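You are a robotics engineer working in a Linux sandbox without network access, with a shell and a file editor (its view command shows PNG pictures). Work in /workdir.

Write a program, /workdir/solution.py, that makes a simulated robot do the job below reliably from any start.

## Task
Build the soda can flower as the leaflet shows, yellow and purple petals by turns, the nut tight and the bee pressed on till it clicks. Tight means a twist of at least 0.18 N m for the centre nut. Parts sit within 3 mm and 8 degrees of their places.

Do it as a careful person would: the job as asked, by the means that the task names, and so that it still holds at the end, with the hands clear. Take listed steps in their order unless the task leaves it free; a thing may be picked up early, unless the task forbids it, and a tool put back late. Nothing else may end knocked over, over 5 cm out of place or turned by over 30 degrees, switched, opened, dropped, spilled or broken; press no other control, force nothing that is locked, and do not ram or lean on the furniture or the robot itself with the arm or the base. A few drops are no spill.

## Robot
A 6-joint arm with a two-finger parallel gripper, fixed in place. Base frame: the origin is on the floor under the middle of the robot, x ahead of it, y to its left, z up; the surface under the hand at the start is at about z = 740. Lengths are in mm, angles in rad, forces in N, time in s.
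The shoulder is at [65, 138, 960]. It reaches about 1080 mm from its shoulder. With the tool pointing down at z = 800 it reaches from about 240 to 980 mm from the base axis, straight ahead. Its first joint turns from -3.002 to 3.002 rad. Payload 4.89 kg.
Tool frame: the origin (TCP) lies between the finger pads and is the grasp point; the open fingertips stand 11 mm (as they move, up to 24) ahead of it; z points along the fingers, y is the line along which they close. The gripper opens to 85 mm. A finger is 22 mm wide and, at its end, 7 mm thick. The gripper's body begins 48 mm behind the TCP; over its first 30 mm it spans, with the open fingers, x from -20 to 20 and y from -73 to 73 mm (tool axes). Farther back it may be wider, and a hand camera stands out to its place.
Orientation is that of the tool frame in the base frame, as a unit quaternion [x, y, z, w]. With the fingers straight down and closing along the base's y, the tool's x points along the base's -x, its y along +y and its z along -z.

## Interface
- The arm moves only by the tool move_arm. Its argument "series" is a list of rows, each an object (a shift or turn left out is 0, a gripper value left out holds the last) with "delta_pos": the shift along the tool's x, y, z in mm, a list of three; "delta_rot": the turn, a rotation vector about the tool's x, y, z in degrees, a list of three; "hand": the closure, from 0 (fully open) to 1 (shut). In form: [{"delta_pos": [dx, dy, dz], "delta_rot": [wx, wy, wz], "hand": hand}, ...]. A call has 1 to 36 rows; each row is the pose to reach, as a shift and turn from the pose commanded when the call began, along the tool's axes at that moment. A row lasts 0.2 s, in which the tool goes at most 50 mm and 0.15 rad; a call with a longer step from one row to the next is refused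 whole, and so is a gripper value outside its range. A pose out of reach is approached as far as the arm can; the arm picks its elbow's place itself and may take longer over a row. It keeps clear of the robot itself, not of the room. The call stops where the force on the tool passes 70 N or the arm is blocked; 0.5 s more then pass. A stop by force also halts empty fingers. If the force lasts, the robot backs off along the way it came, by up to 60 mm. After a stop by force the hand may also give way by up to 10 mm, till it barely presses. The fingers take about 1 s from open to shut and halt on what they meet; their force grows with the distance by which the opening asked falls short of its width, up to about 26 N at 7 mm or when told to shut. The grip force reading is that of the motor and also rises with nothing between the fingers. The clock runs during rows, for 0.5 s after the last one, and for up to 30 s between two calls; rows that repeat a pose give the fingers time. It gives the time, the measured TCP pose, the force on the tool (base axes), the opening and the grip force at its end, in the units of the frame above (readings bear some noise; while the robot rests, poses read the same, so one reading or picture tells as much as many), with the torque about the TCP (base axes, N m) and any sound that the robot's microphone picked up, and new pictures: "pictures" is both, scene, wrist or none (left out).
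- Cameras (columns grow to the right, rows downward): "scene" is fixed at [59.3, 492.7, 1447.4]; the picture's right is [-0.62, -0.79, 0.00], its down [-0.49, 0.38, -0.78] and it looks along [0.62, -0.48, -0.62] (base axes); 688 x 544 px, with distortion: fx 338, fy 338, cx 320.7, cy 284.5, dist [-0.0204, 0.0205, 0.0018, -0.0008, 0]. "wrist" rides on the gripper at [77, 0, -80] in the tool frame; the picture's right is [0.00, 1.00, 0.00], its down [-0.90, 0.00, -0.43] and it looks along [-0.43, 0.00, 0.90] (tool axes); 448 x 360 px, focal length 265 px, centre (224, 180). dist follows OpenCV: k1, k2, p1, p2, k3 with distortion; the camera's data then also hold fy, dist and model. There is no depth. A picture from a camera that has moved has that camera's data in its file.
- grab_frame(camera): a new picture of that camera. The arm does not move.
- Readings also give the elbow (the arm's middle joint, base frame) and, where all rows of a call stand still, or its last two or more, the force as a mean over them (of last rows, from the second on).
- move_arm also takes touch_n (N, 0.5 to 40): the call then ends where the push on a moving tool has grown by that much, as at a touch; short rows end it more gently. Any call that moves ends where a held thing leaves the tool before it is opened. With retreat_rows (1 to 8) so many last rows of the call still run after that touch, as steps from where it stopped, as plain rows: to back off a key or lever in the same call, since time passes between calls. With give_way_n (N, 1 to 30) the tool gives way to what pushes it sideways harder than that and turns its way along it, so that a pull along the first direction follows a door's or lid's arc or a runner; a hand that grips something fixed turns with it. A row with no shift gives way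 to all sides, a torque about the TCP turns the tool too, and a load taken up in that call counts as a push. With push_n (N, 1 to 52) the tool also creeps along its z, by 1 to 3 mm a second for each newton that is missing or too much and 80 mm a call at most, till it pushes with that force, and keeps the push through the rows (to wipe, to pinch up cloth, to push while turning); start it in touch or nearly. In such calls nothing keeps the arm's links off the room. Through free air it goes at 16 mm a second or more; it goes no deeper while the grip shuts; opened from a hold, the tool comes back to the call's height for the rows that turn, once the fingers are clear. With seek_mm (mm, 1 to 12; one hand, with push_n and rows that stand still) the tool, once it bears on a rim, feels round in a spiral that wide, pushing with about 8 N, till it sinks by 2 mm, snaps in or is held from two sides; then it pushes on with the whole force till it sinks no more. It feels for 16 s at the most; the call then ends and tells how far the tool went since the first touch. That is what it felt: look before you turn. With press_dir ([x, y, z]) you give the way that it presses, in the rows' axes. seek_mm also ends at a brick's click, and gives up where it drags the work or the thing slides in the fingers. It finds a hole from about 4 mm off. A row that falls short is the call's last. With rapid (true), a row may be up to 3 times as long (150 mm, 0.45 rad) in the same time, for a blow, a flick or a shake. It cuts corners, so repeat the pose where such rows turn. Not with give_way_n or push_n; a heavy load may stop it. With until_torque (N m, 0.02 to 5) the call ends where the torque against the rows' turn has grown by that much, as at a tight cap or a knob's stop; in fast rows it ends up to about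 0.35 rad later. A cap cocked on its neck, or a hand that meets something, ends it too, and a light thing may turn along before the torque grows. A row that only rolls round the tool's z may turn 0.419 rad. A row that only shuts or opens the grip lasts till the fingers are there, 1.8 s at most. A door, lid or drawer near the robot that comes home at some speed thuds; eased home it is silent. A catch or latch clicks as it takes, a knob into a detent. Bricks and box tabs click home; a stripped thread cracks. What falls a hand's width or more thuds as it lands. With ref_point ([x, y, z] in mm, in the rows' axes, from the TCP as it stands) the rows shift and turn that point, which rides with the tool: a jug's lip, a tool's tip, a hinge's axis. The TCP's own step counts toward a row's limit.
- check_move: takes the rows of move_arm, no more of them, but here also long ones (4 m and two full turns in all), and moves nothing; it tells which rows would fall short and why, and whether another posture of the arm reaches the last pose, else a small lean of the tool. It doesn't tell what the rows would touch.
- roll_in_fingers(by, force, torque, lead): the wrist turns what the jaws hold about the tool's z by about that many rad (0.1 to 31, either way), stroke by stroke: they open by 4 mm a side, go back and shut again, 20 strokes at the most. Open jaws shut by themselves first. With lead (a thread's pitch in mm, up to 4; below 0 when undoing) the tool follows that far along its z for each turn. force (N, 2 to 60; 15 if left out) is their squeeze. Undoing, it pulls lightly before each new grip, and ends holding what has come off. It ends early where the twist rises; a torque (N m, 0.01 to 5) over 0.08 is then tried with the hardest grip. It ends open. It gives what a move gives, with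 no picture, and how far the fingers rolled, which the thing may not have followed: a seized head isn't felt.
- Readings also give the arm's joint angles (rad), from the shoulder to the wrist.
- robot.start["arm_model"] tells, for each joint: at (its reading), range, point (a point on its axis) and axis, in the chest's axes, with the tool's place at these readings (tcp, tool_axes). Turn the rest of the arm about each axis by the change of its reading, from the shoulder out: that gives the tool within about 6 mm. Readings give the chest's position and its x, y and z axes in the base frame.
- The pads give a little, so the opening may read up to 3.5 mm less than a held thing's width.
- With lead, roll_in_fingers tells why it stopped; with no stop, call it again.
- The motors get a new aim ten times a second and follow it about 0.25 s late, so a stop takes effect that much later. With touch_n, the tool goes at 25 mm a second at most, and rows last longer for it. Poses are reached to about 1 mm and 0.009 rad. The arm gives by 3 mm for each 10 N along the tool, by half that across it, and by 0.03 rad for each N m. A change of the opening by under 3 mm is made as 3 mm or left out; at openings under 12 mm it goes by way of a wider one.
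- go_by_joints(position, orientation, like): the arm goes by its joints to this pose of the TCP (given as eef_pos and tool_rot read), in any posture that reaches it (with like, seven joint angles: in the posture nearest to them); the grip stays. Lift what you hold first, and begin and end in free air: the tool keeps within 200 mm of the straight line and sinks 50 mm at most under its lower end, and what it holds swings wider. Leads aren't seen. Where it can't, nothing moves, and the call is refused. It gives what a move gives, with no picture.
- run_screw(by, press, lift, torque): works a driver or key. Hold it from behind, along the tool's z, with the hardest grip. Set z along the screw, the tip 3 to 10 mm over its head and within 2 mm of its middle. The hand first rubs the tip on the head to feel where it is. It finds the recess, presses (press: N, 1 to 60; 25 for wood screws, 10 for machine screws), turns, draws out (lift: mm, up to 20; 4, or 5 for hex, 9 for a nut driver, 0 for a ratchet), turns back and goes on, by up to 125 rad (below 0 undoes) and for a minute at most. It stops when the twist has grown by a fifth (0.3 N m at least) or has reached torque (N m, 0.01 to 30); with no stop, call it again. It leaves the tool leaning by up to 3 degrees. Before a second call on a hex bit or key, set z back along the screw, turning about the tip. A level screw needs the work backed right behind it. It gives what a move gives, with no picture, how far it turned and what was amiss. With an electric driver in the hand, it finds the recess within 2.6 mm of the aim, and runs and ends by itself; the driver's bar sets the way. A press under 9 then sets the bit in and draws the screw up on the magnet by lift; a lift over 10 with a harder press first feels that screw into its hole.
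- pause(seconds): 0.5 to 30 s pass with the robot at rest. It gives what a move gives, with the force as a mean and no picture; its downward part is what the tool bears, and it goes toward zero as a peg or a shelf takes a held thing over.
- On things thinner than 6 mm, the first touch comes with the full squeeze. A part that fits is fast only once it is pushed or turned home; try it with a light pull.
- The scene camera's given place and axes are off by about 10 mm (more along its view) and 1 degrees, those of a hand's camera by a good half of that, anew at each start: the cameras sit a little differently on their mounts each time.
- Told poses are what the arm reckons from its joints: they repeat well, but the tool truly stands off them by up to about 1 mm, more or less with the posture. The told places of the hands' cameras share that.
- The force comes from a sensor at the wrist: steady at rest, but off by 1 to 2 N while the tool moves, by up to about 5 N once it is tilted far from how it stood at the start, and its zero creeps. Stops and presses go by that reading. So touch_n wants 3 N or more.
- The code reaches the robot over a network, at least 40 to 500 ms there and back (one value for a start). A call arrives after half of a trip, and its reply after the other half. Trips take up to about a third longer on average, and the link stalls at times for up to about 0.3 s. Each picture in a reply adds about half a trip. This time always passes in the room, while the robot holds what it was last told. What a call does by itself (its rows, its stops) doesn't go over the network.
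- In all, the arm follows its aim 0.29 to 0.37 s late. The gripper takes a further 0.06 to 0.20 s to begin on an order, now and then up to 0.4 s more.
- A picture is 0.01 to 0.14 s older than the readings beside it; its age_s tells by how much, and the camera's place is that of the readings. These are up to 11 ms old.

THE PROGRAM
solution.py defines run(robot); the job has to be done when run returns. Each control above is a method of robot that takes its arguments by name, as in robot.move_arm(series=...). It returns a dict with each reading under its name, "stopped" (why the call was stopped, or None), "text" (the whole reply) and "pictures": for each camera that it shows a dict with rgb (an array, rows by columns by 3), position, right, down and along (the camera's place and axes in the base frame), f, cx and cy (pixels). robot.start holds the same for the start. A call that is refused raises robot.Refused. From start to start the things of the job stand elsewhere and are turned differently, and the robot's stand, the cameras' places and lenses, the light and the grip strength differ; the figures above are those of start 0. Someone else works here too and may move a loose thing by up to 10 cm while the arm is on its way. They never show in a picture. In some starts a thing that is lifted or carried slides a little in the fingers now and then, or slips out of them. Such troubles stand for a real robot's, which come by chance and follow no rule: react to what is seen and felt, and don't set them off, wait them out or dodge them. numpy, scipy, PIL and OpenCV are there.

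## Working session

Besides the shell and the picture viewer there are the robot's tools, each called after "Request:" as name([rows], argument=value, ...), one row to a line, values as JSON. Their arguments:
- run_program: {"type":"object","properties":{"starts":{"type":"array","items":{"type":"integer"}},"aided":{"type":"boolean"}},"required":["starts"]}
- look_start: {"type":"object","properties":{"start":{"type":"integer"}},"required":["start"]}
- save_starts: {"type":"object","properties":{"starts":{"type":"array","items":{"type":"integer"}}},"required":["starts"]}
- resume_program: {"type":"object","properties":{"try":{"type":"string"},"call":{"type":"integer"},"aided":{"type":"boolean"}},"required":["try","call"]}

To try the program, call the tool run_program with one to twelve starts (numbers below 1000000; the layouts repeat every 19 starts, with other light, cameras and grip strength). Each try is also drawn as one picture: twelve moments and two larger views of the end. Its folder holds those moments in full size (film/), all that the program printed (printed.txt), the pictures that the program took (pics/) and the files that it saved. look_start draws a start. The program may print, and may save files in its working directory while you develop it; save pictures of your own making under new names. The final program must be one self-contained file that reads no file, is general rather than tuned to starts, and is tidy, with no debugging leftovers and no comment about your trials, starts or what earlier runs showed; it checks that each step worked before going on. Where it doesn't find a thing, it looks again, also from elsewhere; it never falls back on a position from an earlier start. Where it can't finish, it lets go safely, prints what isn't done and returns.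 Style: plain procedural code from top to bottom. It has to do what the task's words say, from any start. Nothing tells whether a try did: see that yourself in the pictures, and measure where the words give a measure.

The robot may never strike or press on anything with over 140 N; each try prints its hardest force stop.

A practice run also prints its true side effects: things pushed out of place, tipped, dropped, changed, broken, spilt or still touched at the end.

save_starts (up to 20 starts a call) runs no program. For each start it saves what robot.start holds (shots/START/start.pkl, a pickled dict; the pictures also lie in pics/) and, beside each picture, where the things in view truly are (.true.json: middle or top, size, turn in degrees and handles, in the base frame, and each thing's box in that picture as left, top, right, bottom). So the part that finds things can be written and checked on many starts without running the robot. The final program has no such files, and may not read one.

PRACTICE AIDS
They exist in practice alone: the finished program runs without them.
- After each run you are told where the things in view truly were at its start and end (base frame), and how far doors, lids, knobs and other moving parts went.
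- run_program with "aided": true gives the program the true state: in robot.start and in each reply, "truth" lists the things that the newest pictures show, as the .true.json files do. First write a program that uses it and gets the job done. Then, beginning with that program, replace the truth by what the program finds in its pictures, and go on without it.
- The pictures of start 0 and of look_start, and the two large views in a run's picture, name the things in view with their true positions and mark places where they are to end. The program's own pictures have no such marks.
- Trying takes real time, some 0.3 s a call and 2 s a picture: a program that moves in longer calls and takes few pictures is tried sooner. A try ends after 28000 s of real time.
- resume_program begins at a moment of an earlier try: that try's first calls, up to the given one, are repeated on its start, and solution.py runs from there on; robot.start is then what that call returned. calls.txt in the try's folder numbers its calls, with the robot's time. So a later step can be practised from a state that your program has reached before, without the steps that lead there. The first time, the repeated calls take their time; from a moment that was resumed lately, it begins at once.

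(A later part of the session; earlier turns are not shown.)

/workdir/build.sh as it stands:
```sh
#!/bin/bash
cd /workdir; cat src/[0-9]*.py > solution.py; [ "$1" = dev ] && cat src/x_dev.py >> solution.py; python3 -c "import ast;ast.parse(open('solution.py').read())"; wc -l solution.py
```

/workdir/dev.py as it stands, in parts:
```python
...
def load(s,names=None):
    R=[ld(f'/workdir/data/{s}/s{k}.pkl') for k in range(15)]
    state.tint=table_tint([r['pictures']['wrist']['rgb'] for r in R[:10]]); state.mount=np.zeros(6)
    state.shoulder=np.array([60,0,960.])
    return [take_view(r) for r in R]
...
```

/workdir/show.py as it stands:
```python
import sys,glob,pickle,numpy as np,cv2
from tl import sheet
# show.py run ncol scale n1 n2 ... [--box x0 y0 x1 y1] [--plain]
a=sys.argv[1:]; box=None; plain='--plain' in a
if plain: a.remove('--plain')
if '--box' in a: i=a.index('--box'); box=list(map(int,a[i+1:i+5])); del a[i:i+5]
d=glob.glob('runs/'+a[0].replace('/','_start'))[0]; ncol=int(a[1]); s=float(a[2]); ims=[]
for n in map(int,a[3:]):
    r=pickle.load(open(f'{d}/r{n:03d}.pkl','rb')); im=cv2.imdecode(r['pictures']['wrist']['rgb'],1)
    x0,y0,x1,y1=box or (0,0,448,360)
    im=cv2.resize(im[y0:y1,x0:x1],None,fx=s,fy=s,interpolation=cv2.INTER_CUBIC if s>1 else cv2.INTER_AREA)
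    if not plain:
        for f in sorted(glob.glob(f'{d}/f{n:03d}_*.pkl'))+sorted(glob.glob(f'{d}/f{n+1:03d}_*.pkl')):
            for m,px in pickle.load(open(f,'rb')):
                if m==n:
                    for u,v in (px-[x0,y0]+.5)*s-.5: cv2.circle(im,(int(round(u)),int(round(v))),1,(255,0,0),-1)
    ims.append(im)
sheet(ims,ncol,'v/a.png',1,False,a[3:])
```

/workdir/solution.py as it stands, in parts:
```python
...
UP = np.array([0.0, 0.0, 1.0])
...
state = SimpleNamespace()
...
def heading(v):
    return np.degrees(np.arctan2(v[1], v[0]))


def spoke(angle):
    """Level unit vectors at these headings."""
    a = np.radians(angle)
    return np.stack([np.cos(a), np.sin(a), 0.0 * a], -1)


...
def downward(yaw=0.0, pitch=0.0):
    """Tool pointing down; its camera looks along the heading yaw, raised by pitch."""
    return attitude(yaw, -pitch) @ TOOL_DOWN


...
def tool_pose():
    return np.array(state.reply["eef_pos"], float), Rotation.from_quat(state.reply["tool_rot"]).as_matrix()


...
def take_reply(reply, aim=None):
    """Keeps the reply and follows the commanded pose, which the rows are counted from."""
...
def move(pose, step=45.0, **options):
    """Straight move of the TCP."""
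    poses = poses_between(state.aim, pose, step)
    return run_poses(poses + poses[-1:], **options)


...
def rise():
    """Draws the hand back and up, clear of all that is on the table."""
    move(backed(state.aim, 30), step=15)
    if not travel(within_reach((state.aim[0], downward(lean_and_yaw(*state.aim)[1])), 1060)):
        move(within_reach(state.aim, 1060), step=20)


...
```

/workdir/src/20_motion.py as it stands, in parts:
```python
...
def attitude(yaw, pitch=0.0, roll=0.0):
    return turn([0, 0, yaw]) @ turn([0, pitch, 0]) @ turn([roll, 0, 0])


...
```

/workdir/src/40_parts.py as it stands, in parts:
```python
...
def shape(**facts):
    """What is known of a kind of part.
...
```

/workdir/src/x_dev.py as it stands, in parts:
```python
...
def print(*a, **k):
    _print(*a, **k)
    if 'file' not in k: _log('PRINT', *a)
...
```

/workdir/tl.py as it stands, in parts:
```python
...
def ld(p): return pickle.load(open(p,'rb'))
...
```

```bash
cd /workdir; ls runs | sed 's/_start.*//' | uniq -c | tr '\n' ' '; sed -n 35p runs/035_start48/log.txt; sed -n 20,40p runs/035_start48/calls.txt | cut -c1-400
```

```text
      1 002       1 003       1 004       1 005       1 006       1 007       1 008       1 009       1 010       1 011       1 012       1 013       1 014      10 016       9 017       3 018       6 019       1 020       6 021      12 022      12 023       2 024       4 025       1 026       1 027       1 028       1 029       1 030       2 031       2 032       4 033       1 034      12 035     #23 61s move  (868.0 -7.1 845.6) (20 -18 -0) F (-0.2 0.2 -0.6) g 85.1 PIC stopped in row 11: the force on the tool passed its limit at 145 N (the readings are from after the stop); the
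20 46.9 s move_arm
21 53.9 s move_arm
22 57.9 s move_arm
23 60.9 s move_arm
24 64.8 s move_arm
25 66.0 s move_arm
26 67.3 s move_arm
27 69.2 s move_arm
28 70.5 s move_arm
29 72.1 s move_arm
30 73.4 s move_arm
31 77.9 s move_arm
32 79.0 s move_arm
33 80.7 s move_arm
34 81.7 s move_arm
35 83.5 s move_arm
36 86.0 s move_arm
37 87.2 s move_arm
38 88.7 s move_arm
39 90.0 s move_arm
40 92.1 s move_arm
```

View /workdir/runs/035_start48/film.png

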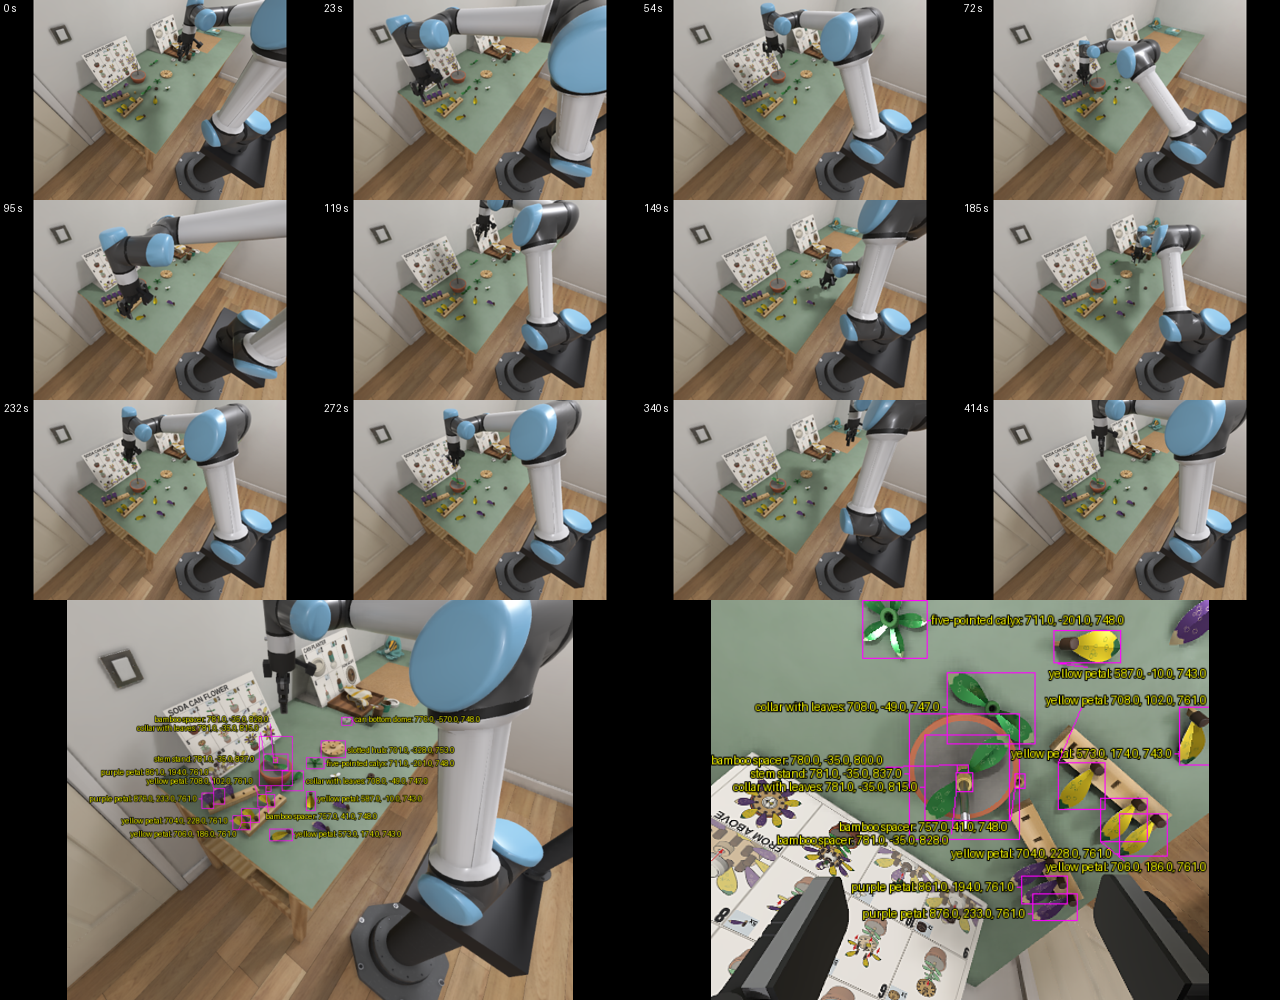

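```bash
cd /workdir && grep -n "track\|STEP\|PRINT\| pick\|stopped\|TOUCH" runs/035_start48/log.txt | cut -c1-200 | head -60; python3 - <<'EOF'
from dev import *
r=ld('runs/035_start48/r023.pkl'); print(r['stopped']); print(r['text'][:900])
EOF
python3 show.py 035/48 3 1 21 22 23 --plain
```

```text
33:  track True (855.1 -117.5 740.0) truth stem sta (855.0 -118.0 837.0) yaw 174.0 tilt 0
34: pick purple (869.2 35.7 752.8)(-66.2 23.1 -1.7)
35:    #23 61s move  (868.0 -7.1 845.6) (20 -18 -0) F (-0.2 0.2 -0.6) g 85.1 PIC stopped in row 11: the force on the tool passed its limit at 145 N (the readings are from after the stop); the
57:STEP spacer52 spacer #35
58: pick spacer (762.8 23.5 739.9)(0.0 0.0 0.0)
67:PRINT Setback: the spacer is not where it was
93:  track False (855.1 -117.5 740.0) 
95:  track True (781.1 -34.8 740.0) truth stem sta (781.0 -35.0 837.0) yaw 160.0 tilt 0
96: pick nut (657.2 -117.2 739.9)(0.0 0.0 0.0)
118: pick purple (803.1 125.3 760.0)(-19.6 3.3 -0.8)
141:STEP spacer52 spacer #82
142: pick spacer (707.8 -514.2 739.9)(0.0 0.0 0.0)
162:  track True (779.8 -34.6 740.0) truth stem sta (781.0 -35.0 837.0) yaw 160.0 tilt 0
176:STEP leaves68 leaves #101
177: pick leaves (903.1 -405.0 740.0)(88.2 0.0 0.0)
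197:  track True (779.2 -35.1 740.0) truth stem sta (781.0 -35.0 837.0) yaw 160.0 tilt 0
214:STEP spacer80 spacer #123
215: pick spacer (498.1 -479.7 739.9)(0.0 0.0 0.0)
235:  track True (781.1 -34.9 740.0) truth stem sta (781.0 -35.0 837.0) yaw 160.0 tilt 0
247:STEP leaves96 leaves #140
248: pick leaves (708.1 -48.9 740.1)(93.0 0.0 0.0)
249:PRINT Setback: the leaves cannot be gripped where it lies
275:  track True (780.7 -35.2 740.0) truth stem sta (781.0 -35.0 837.0) yaw 160.0 tilt 0
276:STEP leaves96 leaves #159
277: pick leaves (708.0 -48.9 740.0)(93.0 0.0 0.0)
278:PRINT Setback: the leaves cannot be gripped where it lies
304:  track True (780.7 -35.2 740.0) truth stem sta (781.0 -35.0 837.0) yaw 160.0 tilt 0
305:STEP leaves96 leaves #178
306: pick leaves (708.1 -48.8 740.1)(93.0 0.0 0.0)
307:PRINT Setback: the leaves cannot be gripped where it lies
333:  track True (780.7 -35.1 740.0) truth stem sta (781.0 -35.0 837.0) yaw 160.0 tilt 0
334:STEP leaves96 leaves #197
335: pick leaves (708.0 -49.1 739.9)(93.0 0.0 0.0)
336:PRINT Setback: the leaves cannot be gripped where it lies
337:PRINT Not done from the leaves on: the leaves cannot be gripped where it lies
stopped in row 11: the force on the tool passed its limit at 145 N (the readings are from after the stop); the commanded pose is now the measured one
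time_s: 60.9
eef_pos: [868.0, -7.1, 845.6]
tool_rot: [-0.17, 0.973, 0.026, 0.153]
wrist_force: [-0.2, 0.2, -0.6]
wrist_torque: [-0.03, -0.01, -0.01]
finger_gap: 85.1
gripper_force: 0.0
joint angles: [-0.225, 0.784, 0.0, 1.358, 2.405, 1.405, -0.55]
elbow: [354.1, -59.9, 1261.1]
joints allow a turn about the tool's z of: [3.491, -2.443]
chest position: [-0.1, 0.1, 959.8]
chest axes: [[1.0, 0.0, 0.0], [0.0, 1.0, 0.0], [0.0, 0.0, 1.0]]
stops so far: 1, the hardest at 145 N
stopped in row 11: the force on the tool passed its limit at 145 N (the readings are from after the stop); the commanded pose is now the measured one
```

View /workdir/v/a.png

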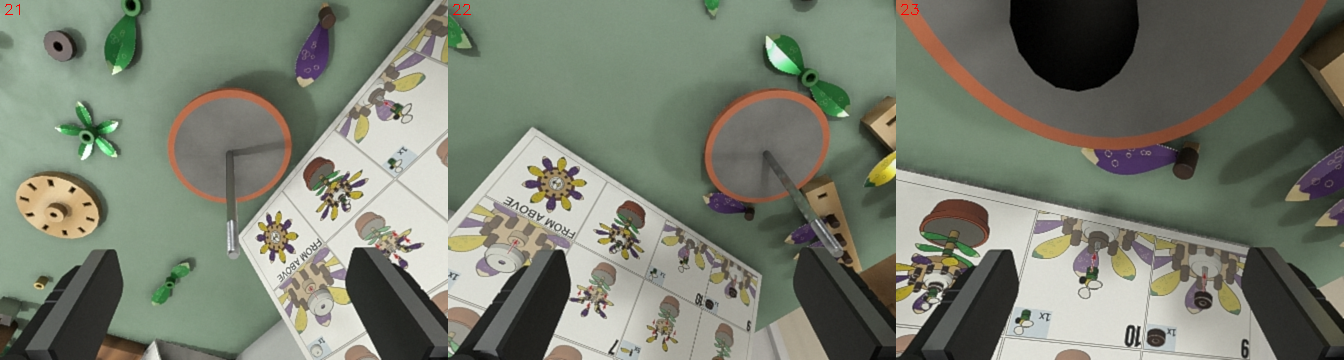

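```bash
cd /workdir
cat > t42.py <<'EOF'
import sys,re,glob,pickle,numpy as np
# timeline of petals on the hub from all saved replies
for d in sys.argv[1:]:
    print('==',d); last=None
    L={int(l.split()[0][1:]):l.strip() for l in open(d+'/log.txt') if l.startswith('    #')}
    for f in sorted(glob.glob(d+'/r*.pkl'),key=lambda f:int(f.split('/r')[-1][:-4])):
        r=pickle.load(open(f,'rb')); n=int(f.split('/r')[-1][:-4]); T=r.get('truth',[])
        h=[t for t in T if 'hub' in t['name'] and t['centre'][2]>880 and t['centre'][2]<897]
        if not h: continue
        h=h[0]; P=[t for t in T if 'petal' in t['name'] and np.hypot(*(np.array(t['centre'])-h['centre'])[:2])<100 and t['centre'][2]>780]
        s={round((t['yaw']-h['yaw'])%360/36)%10:(t['centre'][2],t['tilt']) for t in P if t['centre'][2]<900 or r['finger_gap']>15}
        if last and (abs(last[0]-h['yaw'])>1.5 or any(k in last[1] and (abs(last[1][k][0]-v[0])>1 or abs(last[1][k][1]-v[1])>1) for k,v in s.items())):
            f=lambda s:' '.join('%d:%d/%d'%(k,v[0]-894,v[1]) for k,v in sorted(s.items()))
            print(' #%d->%d'%(last[2],n),'yaw',last[0],h['yaw'],'|',f(last[1]),'|',f(s),'| thuds',[m for m in range(last[2]+1,n+1) if 'thud' in L[m]])
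        last=(h['yaw'],s,n)
EOF
python3 t42.py runs/035_start{47,56,39,41,45,54,55} | cut -c1-170
```

```text
== runs/035_start47
 #292->298 yaw -89.0 -98.0 | 1:0/5 3:2/8 5:0/5 9:0/5 | 3:3/1 5:1/3 7:0/5 9:4/3 | thuds [298]
 #298->299 yaw -98.0 -107.0 | 3:3/1 5:1/3 7:0/5 9:4/3 | 3:15/41 7:2/0 9:1/2 | thuds [299]
 #299->300 yaw -107.0 -103.0 | 3:15/41 7:2/0 9:1/2 | 7:0/5 9:0/5 | thuds [300]
== runs/035_start56
== runs/035_start39
 #461->471 yaw 117.0 113.0 | 0:0/5 2:0/5 4:0/5 5:0/5 6:0/5 8:0/5 9:0/5 | 0:28/39 2:0/5 4:0/5 5:1/17 6:0/5 8:0/5 9:0/5 | thuds []
== runs/035_start41
 #266->274 yaw -35.0 -39.0 | 0:0/5 4:0/5 8:0/4 | 0:2/1 2:4/3 4:29/22 8:1/4 | thuds []
 #274->275 yaw -39.0 -85.0 | 0:2/1 2:4/3 4:29/22 8:1/4 | 8:0/5 | thuds [275]
 #450->461 yaw -85.0 -165.0 | 2:0/5 4:0/5 8:0/5 | 2:0/5 8:0/5 | thuds [456]
 #822->834 yaw -165.0 -167.0 | 0:0/5 2:0/5 4:0/5 6:0/5 7:0/4 8:0/5 9:0/5 | 0:0/5 2:0/5 4:0/5 6:0/5 7:0/5 8:0/5 9:0/5 | thuds []
== runs/035_start45
 #236->241 yaw -79.0 -82.0 | 1:0/5 | 1:0/5 5:0/5 | thuds []
 #477->487 yaw -82.0 -95.0 | 1:0/5 3:1/7 5:0/5 7:0/5 9:0/5 | 3:3/5 5:14/12 7:1/5 9:1/2 | thuds [487]
 #487->488 yaw -95.0 -95.0 | 3:3/5 5:14/12 7:1/5 9:1/2 | 3:0/5 5:1/2 7:0/5 | thuds [488]
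 #773->785 yaw -95.0 -76.0 | 3:0/6 5:1/2 7:0/5 | 3:0/5 5:0/5 7:0/5 | thuds [784]
== runs/035_start54
 #441->451 yaw 162.0 133.0 | 0:0/5 1:0/17 2:0/5 3:0/5 4:2/10 6:0/5 7:0/5 8:0/5 | 0:1/3 1:0/5 2:20/90 3:2/2 6:0/5 7:0/5 8:0/5 | thuds [450]
 #460->471 yaw 133.0 133.0 | 0:1/3 1:0/5 2:20/90 3:2/2 6:0/5 7:0/5 8:0/5 | 0:0/5 1:0/5 2:20/90 3:2/2 6:0/5 7:0/5 8:0/5 | thuds []
== runs/035_start55
 #365->366 yaw 105.0 103.0 | 2:0/5 4:0/5 6:0/5 7:14/90 | 2:0/5 4:3/3 6:2/1 | thuds []
 #366->368 yaw 103.0 93.0 | 2:0/5 4:3/3 6:2/1 | 2:0/5 4:0/4 6:0/5 | thuds []
```

```bash
cd /workdir && s(){ awk -v a=$2 -v b=$3 '/^    #/{n=substr($1,2)+0} n>=a&&n<=b' runs/035_start$1/log.txt | grep -v "fit[0-9]" | sed 's/truth.*//' | cut -c1-125; echo; }; s 47 292 299; s 41 266 275; s 41 452 461; s 55 355 366;  s 45 778 785
```

```text
    #292 606s move  (547.8 -192.9 961.1) (162 -0 -0) F (0.7 0.4 0.6) g 12.8 PIC 
  held after  (-0.5 -0.2 31.1)(0.3 0.0 0.2) 0.97 0.92
  track True (589.7 -205.5 878.2)(18.7 0.0 0.0) 
    #293 608s move  (552.4 -193.6 943.2) (162 -6 -0) F (-0.1 -0.2 0.5) g 12.8  
    #294 610s move  (552.2 -194.0 936.5) (163 -6 -0) F (0.1 -0.1 0.0) g 12.8  
    #295 612s move  (552.3 -194.2 937.1) (163 -6 -0) F (-0.2 -0.4 -0.2) g 12.8  
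    #296 613s move  (552.5 -194.3 934.0) (162 -6 -0) F (-0.2 -0.2 -0.2) g 12.8  
VARIANT 0 s4 (-4.97 -0.00 -1.21)
 let_go
    #297 614s move  (552.5 -194.3 934.0) (162 -6 -0) F (0.0 -0.3 0.0) g 18.4  
    #298 616s move  (554.8 -195.6 964.0) (162 -6 -0) F (-0.5 0.5 -0.8) g 18.4 PIC  heard: thud
   POLL up 615.8 y-134:898/3 y154:894/5 y82:895/3 y9:897/1 heard: thud [([591.0, -205.0, 892.0], -98.0, 0)]
 find_flower
    #299 620s move  (586.8 -191.3 984.5) (-80 -6 0) F (-0.6 0.1 -0.3) g 85.2 PIC  heard: thud

    #266 542s move  (730.0 -23.9 962.4) (37 -0 -0) F (-0.9 0.1 1.2) g 12.9 PIC 
  held after  (-0.2 0.2 30.8)(-0.1 0.2 0.3) 0.49 0.89
  track True (695.1 -50.2 879.5)(37.2 0.0 0.0) 
    #267 544s move  (727.1 -26.7 943.2) (37 -6 -0) F (0.1 -0.2 1.0) g 12.9  
    #268 546s move  (726.5 -26.4 937.8) (37 -6 -0) F (-0.2 0.1 1.4) g 12.9  
    #269 547s move  (726.8 -26.6 938.0) (37 -6 -0) F (-0.5 0.2 0.7) g 12.9  
    #270 549s move  (726.9 -26.6 937.5) (37 -6 -0) F (-0.5 -0.2 1.2) g 12.9  
    #271 551s move  (726.7 -26.3 937.9) (37 -6 -0) F (-0.9 0.2 0.9) g 12.9  
    #272 552s move  (726.8 -26.3 935.1) (37 -6 -0) F (-1.1 -0.1 0.9) g 12.9  
VARIANT 0 s0 (-4.45 0.05 -1.17)
 let_go
    #273 553s move  (726.6 -26.3 934.8) (37 -6 -0) F (-0.5 0.2 1.4) g 19.6  
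    #274 555s move  (723.6 -27.7 965.1) (37 -6 -0) F (-1.0 0.4 0.8) g 19.6 PIC 
   POLL up 555.2 y-110:895/4 y100:923/22 y32:898/3 y-43:896/1 [([695.0, -50.0, 893.0], -39.0, 0)]
 find_flower
    #275 559s move  (687.4 -37.3 984.5) (-60 -6 0) F (-0.5 0.7 0.7) g 85.1 PIC  heard: thud, thud

    #452 1038s move  (753.1 16.9 774.6) (27 17 -35) F (-1.6 1.0 0.6) g 12.9  
    #453 1040s move  (753.3 26.5 787.0) (27 17 -35) F (-1.5 0.5 0.0) g 12.9  
    #454 1042s move  (752.3 27.1 817.4) (27 17 -35) F (-1.4 -0.1 -0.2) g 12.9  
 set_petal
PRINT Setback: the arm found no way through
 recover
    #455 1044s move  (751.2 45.9 840.6) (27 17 -35) F (-1.9 0.1 0.3) g 12.9  
    #456 1047s move  (751.4 46.7 1060.0) (27 17 -35) F (-2.1 0.2 -0.1) g 12.9   heard: thud
 put_down
  resting (375.7 -386.0 753.6)(-40.0 22.0 0.0)
    #457 1052s move  (383.7 -393.3 822.8) (-40 22 0) F (0.0 -0.5 0.3) g 12.9  
    #458 1053s move  (383.8 -393.0 796.9) (-40 22 0) F (0.0 -0.1 1.2) g 12.9  
    #459 1055s move T (384.0 -393.0 782.4) (-40 22 0) F (0.4 -0.7 1.1) g 12.9  
 let_go
    #460 1056s move  (384.0 -393.0 782.4) (-40 22 0) F (0.3 -0.6 1.0) g 21.6  
    #461 1058s move  (395.9 -402.7 819.5) (-40 22 0) F (0.3 0.1 0.8) g 21.6 PIC 
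   POLL up 1058.1 y-93:894/5 y123:894/5 [([695.0, -51.0, 892.0], -165.0, 0)]

    #355 696s move  (469.0 -520.1 1035.6) (0 12 0) F (-1.0 0.4 -0.3) g 84.8 PIC 
    #356 697s move  (628.7 -519.2 1036.0) (0 12 0) F (-1.5 0.3 -0.4) g 84.8 PIC 
    #357 699s move  (628.7 -319.4 1035.6) (-0 12 -0) F (-0.8 -0.6 -0.8) g 84.8 PIC 
    #358 701s move  (628.6 -120.1 1035.4) (-0 12 -0) F (-0.9 -0.3 -0.6) g 84.8 PIC 
    #359 703s move  (628.7 79.9 1035.4) (-0 12 -0) F (-1.0 -0.3 -0.6) g 84.8 PIC 
    #360 705s move  (628.3 280.2 1035.1) (-0 12 -0) F (-0.8 -0.3 -0.5) g 84.8 PIC 
    #361 707s move  (771.0 279.9 1053.9) (0 -3 -0) F (-1.5 0.3 -0.3) g 84.8 PIC 
    #362 709s move  (781.3 79.5 1054.3) (0 -3 0) F (-1.4 0.1 -0.6) g 85.2 PIC 
    #363 711s move  (781.1 -120.5 1054.0) (0 -3 0) F (-1.2 0.2 -0.7) g 85.2 PIC 
    #364 713s move  (770.9 -320.5 1054.2) (0 -3 0) F (-1.1 0.4 -0.3) g 84.8 PIC 
    #365 715s move  (747.5 -519.7 1061.3) (0 -8 -0) F (-1.4 0.5 -0.3) g 84.8 PIC 
  stock dom(655 -483 740)0.94 nut(608 -42 740)0.94 bee(796 -490 740)0.87 pur(808 243 760)0.98 pur(805 201 760)0.97 pur(501 -4
 look_closer
    #366 722s move  (849.6 -80.6 922.7) (100 -6 0) F (-1.3 -0.3 -0.5) g 84.8 PIC 

    #778 2055s move  (682.5 -169.6 934.2) (-59 -6 -1) F (0.6 0.4 0.3) g 12.9  
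    #779 2056s move  (681.8 -170.0 935.3) (-59 -6 -1) F (0.5 -0.1 0.7) g 12.9  
    #780 2058s move  (682.1 -169.6 936.2) (-59 -6 -1) F (0.4 0.1 0.6) g 12.9  
    #781 2060s move  (682.4 -169.2 936.0) (-59 -6 -0) F (0.4 0.0 0.6) g 12.9  
    #782 2062s move  (682.3 -169.1 936.1) (-59 -6 -0) F (0.1 0.0 0.8) g 12.9  
    #783 2063s move  (682.3 -168.8 933.3) (-59 -6 -0) F (-0.1 0.0 0.9) g 12.9  
VARIANT 0 s8 (-4.82 0.35 -1.23)
 let_go
    #784 2065s move  (682.3 -168.8 933.3) (-59 -6 -0) F (0.0 0.0 0.9) g 19.3   heard: thud
    #785 2067s move  (680.8 -166.8 963.1) (-59 -6 -0) F (0.4 -0.3 0.1) g 19.3 PIC 
   POLL up 2066.8 y176:894/5 y32:894/5 y104:894/5 [([662.0, -135.0, 892.0], -76.0, 0)]
 find_flower
```

```bash
cd /workdir
cat > src/x_exp7.py <<'EOF'

def run(robot):
    state.robot, state.shoulder = robot, np.array(robot.start["chest position"]) + [60, 0, 0]
    state.load = None; take_reply(robot.start)
    out = []
    def raw(shifts, **k):
        R = tool_pose()[1]
        rep = robot.move_arm(series=[{"delta_pos": (state.R.T @ s).tolist()} for s in shifts], **k); state.reply = rep
        return tool_pose()
    rng = np.random.default_rng(int(__import__('os').getcwd().split('start')[-1]))
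    for trial in range(10):
        p = np.array([rng.uniform(450, 800), rng.uniform(-250, 50), 1000.]); R = downward(rng.uniform(-150, 150))
        move((p + 25 * UP, R), gap=13); state.R = R
        side = spoke(heading(p) + 90)
        for mode in ('steps2', 'steps3', 'one4', 'one1', 'one13', 'touch'):
            for rep in range(2):
                a = raw([3 * side, 0 * UP, -10 * UP, -20 * UP, -25 * UP, -25 * UP])
                if mode == 'steps2': path = [raw([-2 * UP] * 2) for _ in range(6)]
                if mode == 'steps3': path = [raw([-3 * UP] * 2) for _ in range(4)]
                if mode == 'one4': path = [raw([-4 * UP, -8 * UP, -12 * UP, -12 * UP])]
                if mode == 'one1': path = [raw([-k * UP for k in range(1, 13)] + [-12 * UP])]
                if mode == 'one13': path = [raw([-12 * UP] * 2)]
                if mode == 'touch': path = [raw([-4 * UP, -8 * UP, -12 * UP, -12 * UP], touch_n=5)]
                out.append((trial, mode, p, R, a, path))
                raw([37 * UP] * 2)
        take_reply(state.reply)
    __import__('pickle').dump(out, open('out.pkl', 'wb'))
EOF
./build.sh; cat src/x_exp7.py >> solution.py
```

```text
1615 solution.py
```

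Request:
run_program(starts=[0,8])

```text
start 0: the program ran to its end; ended at 821 s after 530 calls; force stops 0; side effects: none; picture: runs/036_start0/film.png
truly, at the start (base frame, mm): stem stand middle [643.0, -8.0, 837.0], turned 180.0 degrees; bamboo spacer middle [499.0, -87.0, 748.0], turned 174.0 degrees; collar with leaves middle [671.0, -193.0, 747.0], turned 175.0 degrees; bamboo spacer middle [621.0, -293.0, 748.0], turned -22.0 degrees; collar with leaves middle [786.0, -262.0, 747.0], turned -2.0 degrees; bamboo spacer middle [648.0, -128.0, 748.0], turned -71.0 degrees; five-pointed calyx middle [726.0, -428.0, 748.0], turned -70.0 degrees; slotted hub middle [498.0, -240.0, 753.0], turned -83.0 degrees; can bottom dome middle [488.0, -353.0, 748.0], turned 68.0 degrees; yellow petal middle [484.0, 287.0, 761.0], turned 16.0 degrees; yellow petal middle [495.0, 246.0, 761.0], turned 16.0 degrees; yellow petal middle [506.0, 206.0, 761.0], turned 16.0 degrees; yellow petal middle [518.0, 165.0, 761.0], turned 16.0 degrees; yellow petal middle [529.0, 125.0, 761.0], turned 16.0 degrees; purple petal middle [862.0, 261.0, 743.0], turned -27.0 degrees; purple petal middle [679.0, 247.0, 761.0], turned 0.0 degrees
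truly, at the end (base frame, mm): stem stand middle [643.0, -8.0, 837.0], turned 180.0 degrees; bamboo spacer middle [499.0, -87.0, 748.0], turned 174.0 degrees; collar with leaves middle [671.0, -193.0, 747.0], turned 175.0 degrees; bamboo spacer middle [621.0, -293.0, 748.0], turned -22.0 degrees; collar with leaves middle [786.0, -262.0, 747.0], turned -2.0 degrees; bamboo spacer middle [648.0, -128.0, 748.0], turned -71.0 degrees; five-pointed calyx middle [726.0, -428.0, 748.0], turned -70.0 degrees; slotted hub middle [498.0, -240.0, 753.0], turned -83.0 degrees; can bottom dome middle [488.0, -353.0, 748.0], turned 68.0 degrees; yellow petal middle [484.0, 287.0, 761.0], turned 16.0 degrees; yellow petal middle [495.0, 246.0, 761.0], turned 16.0 degrees; yellow petal middle [506.0, 206.0, 761.0], turned 16.0 degrees; yellow petal middle [518.0, 165.0, 761.0], turned 16.0 degrees; yellow petal middle [529.0, 125.0, 761.0], turned 16.0 degrees; purple petal middle [862.0, 261.0, 743.0], turned -27.0 degrees; purple petal middle [679.0, 247.0, 761.0], turned 0.0 degrees

start 8: the program ran to its end; ended at 841 s after 530 calls; force stops 0; side effects: none; picture: runs/036_start8/film.png
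truly, at the start (base frame, mm): stem stand middle [657.0, -150.0, 837.0], turned 91.0 degrees; bamboo spacer middle [450.0, -165.0, 748.0], turned 148.0 degrees; collar with leaves middle [792.0, -527.0, 747.0], turned -162.0 degrees; bamboo spacer middle [500.0, -326.0, 748.0], turned -83.0 degrees; collar with leaves middle [839.0, -411.0, 747.0], turned 0.0 degrees; bamboo spacer middle [377.0, -300.0, 748.0], turned 44.0 degrees; five-pointed calyx middle [563.0, -500.0, 748.0], turned -82.0 degrees; slotted hub middle [597.0, -332.0, 753.0], turned -100.0 degrees; can bottom dome middle [408.0, -79.0, 748.0], turned 156.0 degrees; yellow petal middle [376.0, 196.0, 743.0], turned 142.0 degrees; yellow petal middle [554.0, 197.0, 761.0], turned 0.0 degrees; yellow petal middle [457.0, 203.0, 743.0], turned 91.0 degrees; yellow petal middle [554.0, 113.0, 761.0], turned 0.0 degrees; yellow petal middle [447.0, 35.0, 743.0], turned -62.0 degrees; purple petal middle [663.0, 230.0, 761.0], turned 0.0 degrees; purple petal middle [663.0, 188.0, 761.0], turned 0.0 degrees
truly, at the end (base frame, mm): stem stand middle [657.0, -150.0, 837.0], turned 91.0 degrees; bamboo spacer middle [450.0, -165.0, 748.0], turned 148.0 degrees; collar with leaves middle [792.0, -527.0, 747.0], turned -162.0 degrees; bamboo spacer middle [500.0, -326.0, 748.0], turned -83.0 degrees; collar with leaves middle [839.0, -411.0, 747.0], turned 0.0 degrees; bamboo spacer middle [377.0, -300.0, 748.0], turned 44.0 degrees; five-pointed calyx middle [563.0, -500.0, 748.0], turned -82.0 degrees; slotted hub middle [597.0, -332.0, 753.0], turned -100.0 degrees; can bottom dome middle [408.0, -79.0, 748.0], turned 156.0 degrees; yellow petal middle [376.0, 196.0, 743.0], turned 142.0 degrees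; yellow petal middle [554.0, 197.0, 761.0], turned 0.0 degrees; yellow petal middle [457.0, 203.0, 743.0], turned 91.0 degrees; yellow petal middle [554.0, 113.0, 761.0], turned 0.0 degrees; yellow petal middle [447.0, 35.0, 743.0], turned -62.0 degrees; purple petal middle [663.0, 230.0, 761.0], turned 0.0 degrees; purple petal middle [663.0, 188.0, 761.0], turned 0.0 degrees
```

```bash
cd /workdir && cat > t43.py <<'EOF'
from dev import *
np.set_printoptions(precision=2,suppress=True,linewidth=170)
O=[o for s in (0,8) for o in pickle.load(open(f'runs/036_start{s}/out.pkl','rb'))]
def dev(o):
    t,m,p,R,a,path=o; F=attitude(heading(p)-np.degrees(np.arcsin(133.5/np.hypot(*p[:2]))))
    tip=lambda q:q[0]+42*q[1][:,2]
    return np.array([np.r_[(tip(q)-tip(a))@F,(q[0]-a[0])@F] for q in path])
for m in ('steps2','steps3','one4','one1','one13','touch'):
    D=np.array([dev(o) for o in O if o[1]==m])
    print(m); 
    for k in range(D.shape[1]): print('  ',k,D[:,k].mean(0),D[:,k].std(0))
for o in O[:12]: print(o[1],o[2].round(),dev(o)[:,3:].round(1).tolist())
EOF
python3 t43.py
```

```text
steps2
   0 [ 0.   -0.01 -1.96  0.   -0.01 -1.96] [0.12 0.15 0.21 0.12 0.15 0.21]
   1 [-0.03 -0.01 -3.95 -0.03 -0.   -3.95] [0.17 0.15 0.23 0.17 0.15 0.23]
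   2 [ 0.01  0.02 -5.95  0.01  0.02 -5.95] [0.14 0.16 0.22 0.14 0.16 0.22]
   3 [ 0.    0.04 -7.94  0.    0.05 -7.94] [0.11 0.13 0.22 0.11 0.13 0.22]
   4 [ 0.   -0.02 -9.96  0.   -0.02 -9.96] [0.13 0.14 0.24 0.13 0.14 0.24]
   5 [ -0.04   0.01 -11.95  -0.04   0.01 -11.95] [0.14 0.16 0.24 0.14 0.16 0.24]
steps3
   0 [-0.09  0.06 -3.07 -0.08  0.07 -3.08] [0.16 0.14 0.26 0.16 0.14 0.26]
   1 [-0.05  0.02 -6.06 -0.04  0.02 -6.06] [0.21 0.16 0.29 0.21 0.16 0.29]
   2 [-0.06  0.04 -9.09 -0.06  0.05 -9.09] [0.13 0.15 0.27 0.13 0.15 0.27]
   3 [ -0.02   0.04 -12.1   -0.02   0.04 -12.1 ] [0.14 0.18 0.23 0.14 0.18 0.23]
one4
   0 [  0.01  -0.01 -12.     0.01  -0.01 -12.  ] [0.19 0.14 0.39 0.19 0.14 0.39]
one1
   0 [  0.08   0.05 -11.94   0.08   0.05 -11.94] [0.28 0.18 0.29 0.28 0.18 0.29]
one13
   0 [ -0.04   0.05 -11.99  -0.04   0.05 -11.99] [0.24 0.18 0.35 0.24 0.18 0.35]
touch
   0 [ -0.07   0.01 -12.07  -0.07   0.01 -12.07] [0.18 0.14 0.32 0.18 0.14 0.32]
steps2 [ 673. -169. 1000.] [[-0.1, -0.2, -2.3], [-0.2, -0.1, -4.1], [-0.0, -0.1, -6.2], [0.0, 0.0, -8.4], [-0.0, 0.1, -10.4], [-0.1, -0.3, -12.4]]
steps2 [ 673. -169. 1000.] [[0.0, -0.1, -2.2], [-0.3, 0.1, -4.2], [-0.1, 0.2, -6.0], [-0.1, -0.0, -7.9], [-0.0, -0.2, -10.1], [-0.2, 0.0, -12.2]]
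steps3 [ 673. -169. 1000.] [[-0.1, 0.0, -2.8], [0.0, 0.1, -6.0], [0.0, 0.1, -9.1], [0.2, 0.1, -12.2]]
steps3 [ 673. -169. 1000.] [[0.2, -0.0, -3.0], [0.3, 0.0, -6.0], [0.1, 0.0, -9.0], [0.2, 0.1, -12.0]]
one4 [ 673. -169. 1000.] [[0.0, 0.0, -12.2]]
one4 [ 673. -169. 1000.] [[0.3, -0.1, -12.0]]
one1 [ 673. -169. 1000.] [[0.1, -0.0, -11.9]]
one1 [ 673. -169. 1000.] [[0.2, -0.0, -11.7]]
one13 [ 673. -169. 1000.] [[0.5, 0.3, -12.1]]
one13 [ 673. -169. 1000.] [[-0.2, 0.0, -11.7]]
touch [ 673. -169. 1000.] [[-0.2, 0.0, -12.3]]
touch [ 673. -169. 1000.] [[0.0, -0.1, -12.2]]
```

```bash
cd /workdir && cat >> t43.py <<'EOF'
print()
for i in range(0,len(O),12):
    G=O[i:i+12]; p=G[0][2]; F=attitude(heading(p)-np.degrees(np.arcsin(133.5/np.hypot(*p[:2]))))
    A=np.array([(o[4][0]-p)@F for o in G]); W=np.array([Rotation.from_matrix(o[4][1]@o[3].T).as_rotvec(degrees=True)@F for o in G])
    print(p.round(),A.mean(0),A.std(0),W.mean(0),W.std(0), A[-3:].mean(0)-A[:3].mean(0))
EOF
python3 t43.py | tail -20
```

```text
[ 673. -169. 1000.] [-0.36 -0.66 -0.08] [0.12 0.14 0.16] [-0.24 -0.09  0.01] [0. 0. 0.] [ 0.02  0.19 -0.1 ]
[ 456.   -6. 1000.] [0.07 0.6  0.98] [0.21 0.09 0.25] [ 0.23 -0.04 -0.13] [0. 0. 0.] [0.29 0.09 0.03]
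[ 662.  -31. 1000.] [ 0.09  0.29 -0.44] [0.12 0.2  0.21] [0.11 0.28 0.01] [0.08 0.06 0.  ] [-0.07  0.02  0.1 ]
[ 777.   -5. 1000.] [ 0.54 -0.3  -0.14] [0.19 0.14 0.2 ] [0.05 0.15 0.14] [0. 0. 0.] [-0.02  0.13 -0.3 ]
[ 750. -240. 1000.] [ 0.17 -0.06  0.28] [0.2  0.12 0.15] [-0.11 -0.2  -0.09] [0. 0. 0.] [-0.1  -0.02  0.1 ]
[ 511.    9. 1000.] [0.54 0.14 0.61] [0.17 0.07 0.14] [ 0.32  0.12 -0.15] [0. 0. 0.] [0.03 0.01 0.17]
[ 555. -123. 1000.] [0.46 0.01 0.42] [0.1  0.17 0.25] [-0.17 -0.14  0.05] [0.02 0.07 0.03] [ 0.06 -0.42  0.07]
[ 493.  -49. 1000.] [ 0.35  0.1  -0.04] [0.09 0.22 0.22] [-0.25 -0.07  0.04] [0. 0. 0.] [-0.02 -0.22  0.33]
[ 665. -135. 1000.] [ 0.24  0.12 -0.44] [0.14 0.19 0.19] [ 0.23  0.02 -0.01] [0.   0.03 0.  ] [-0.02  0.32  0.43]
[ 793.  -44. 1000.] [ 0.39  0.13 -0.36] [0.14 0.2  0.22] [ 0.35  0.11 -0.11] [0. 0. 0.] [-0.24 -0.16  0.13]
[ 564.   46. 1000.] [ 0.08 -0.02  0.38] [0.17 0.13 0.28] [ 0.18  0.18 -0.03] [0. 0. 0.] [-0.27  0.19 -0.27]
[ 726.   11. 1000.] [ 0.18 -0.01 -0.26] [0.26 0.22 0.23] [ 0.23 -0.03  0.04] [0. 0. 0.] [0.15 0.09 0.17]
[ 603. -138. 1000.] [ 0.11 -0.13  0.08] [0.19 0.25 0.27] [-0.08 -0.1  -0.24] [0.04 0.01 0.  ] [ 0.17  0.41 -0.  ]
[ 618. -178. 1000.] [ 0.38 -0.22  0.39] [0.12 0.1  0.2 ] [ 0.04 -0.01  0.1 ] [0.05 0.01 0.  ] [ 0.   -0.07 -0.03]
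[ 515. -192. 1000.] [ 0.06 -0.09 -0.29] [0.21 0.23 0.27] [-0.34  0.05  0.15] [0. 0. 0.] [-0.04  0.3  -0.13]
[ 598. -173. 1000.] [-0.3  -0.02  0.56] [0.18 0.19 0.28] [ 0.23 -0.25 -0.09] [0. 0. 0.] [-0.11  0.06 -0.37]
[ 661.  -56. 1000.] [ 0.05 -0.01 -0.88] [0.17 0.22 0.17] [-0.11  0.02  0.03] [0. 0. 0.] [-0.19 -0.4  -0.07]
[ 503. -139. 1000.] [0.67 0.23 0.09] [0.11 0.16 0.16] [ 0.11 -0.    0.09] [0. 0. 0.] [-0.05  0.01  0.13]
[ 456. -196. 1000.] [ 0.62 -0.11  0.16] [0.23 0.12 0.29] [-0.32 -0.13  0.13] [0. 0. 0.] [-0.03 -0.07  0.07]
[ 588.  -65. 1000.] [0.29 0.2  0.7 ] [0.18 0.19 0.24] [0.2  0.16 0.07] [0. 0. 0.] [0.14 0.01 0.33]
```

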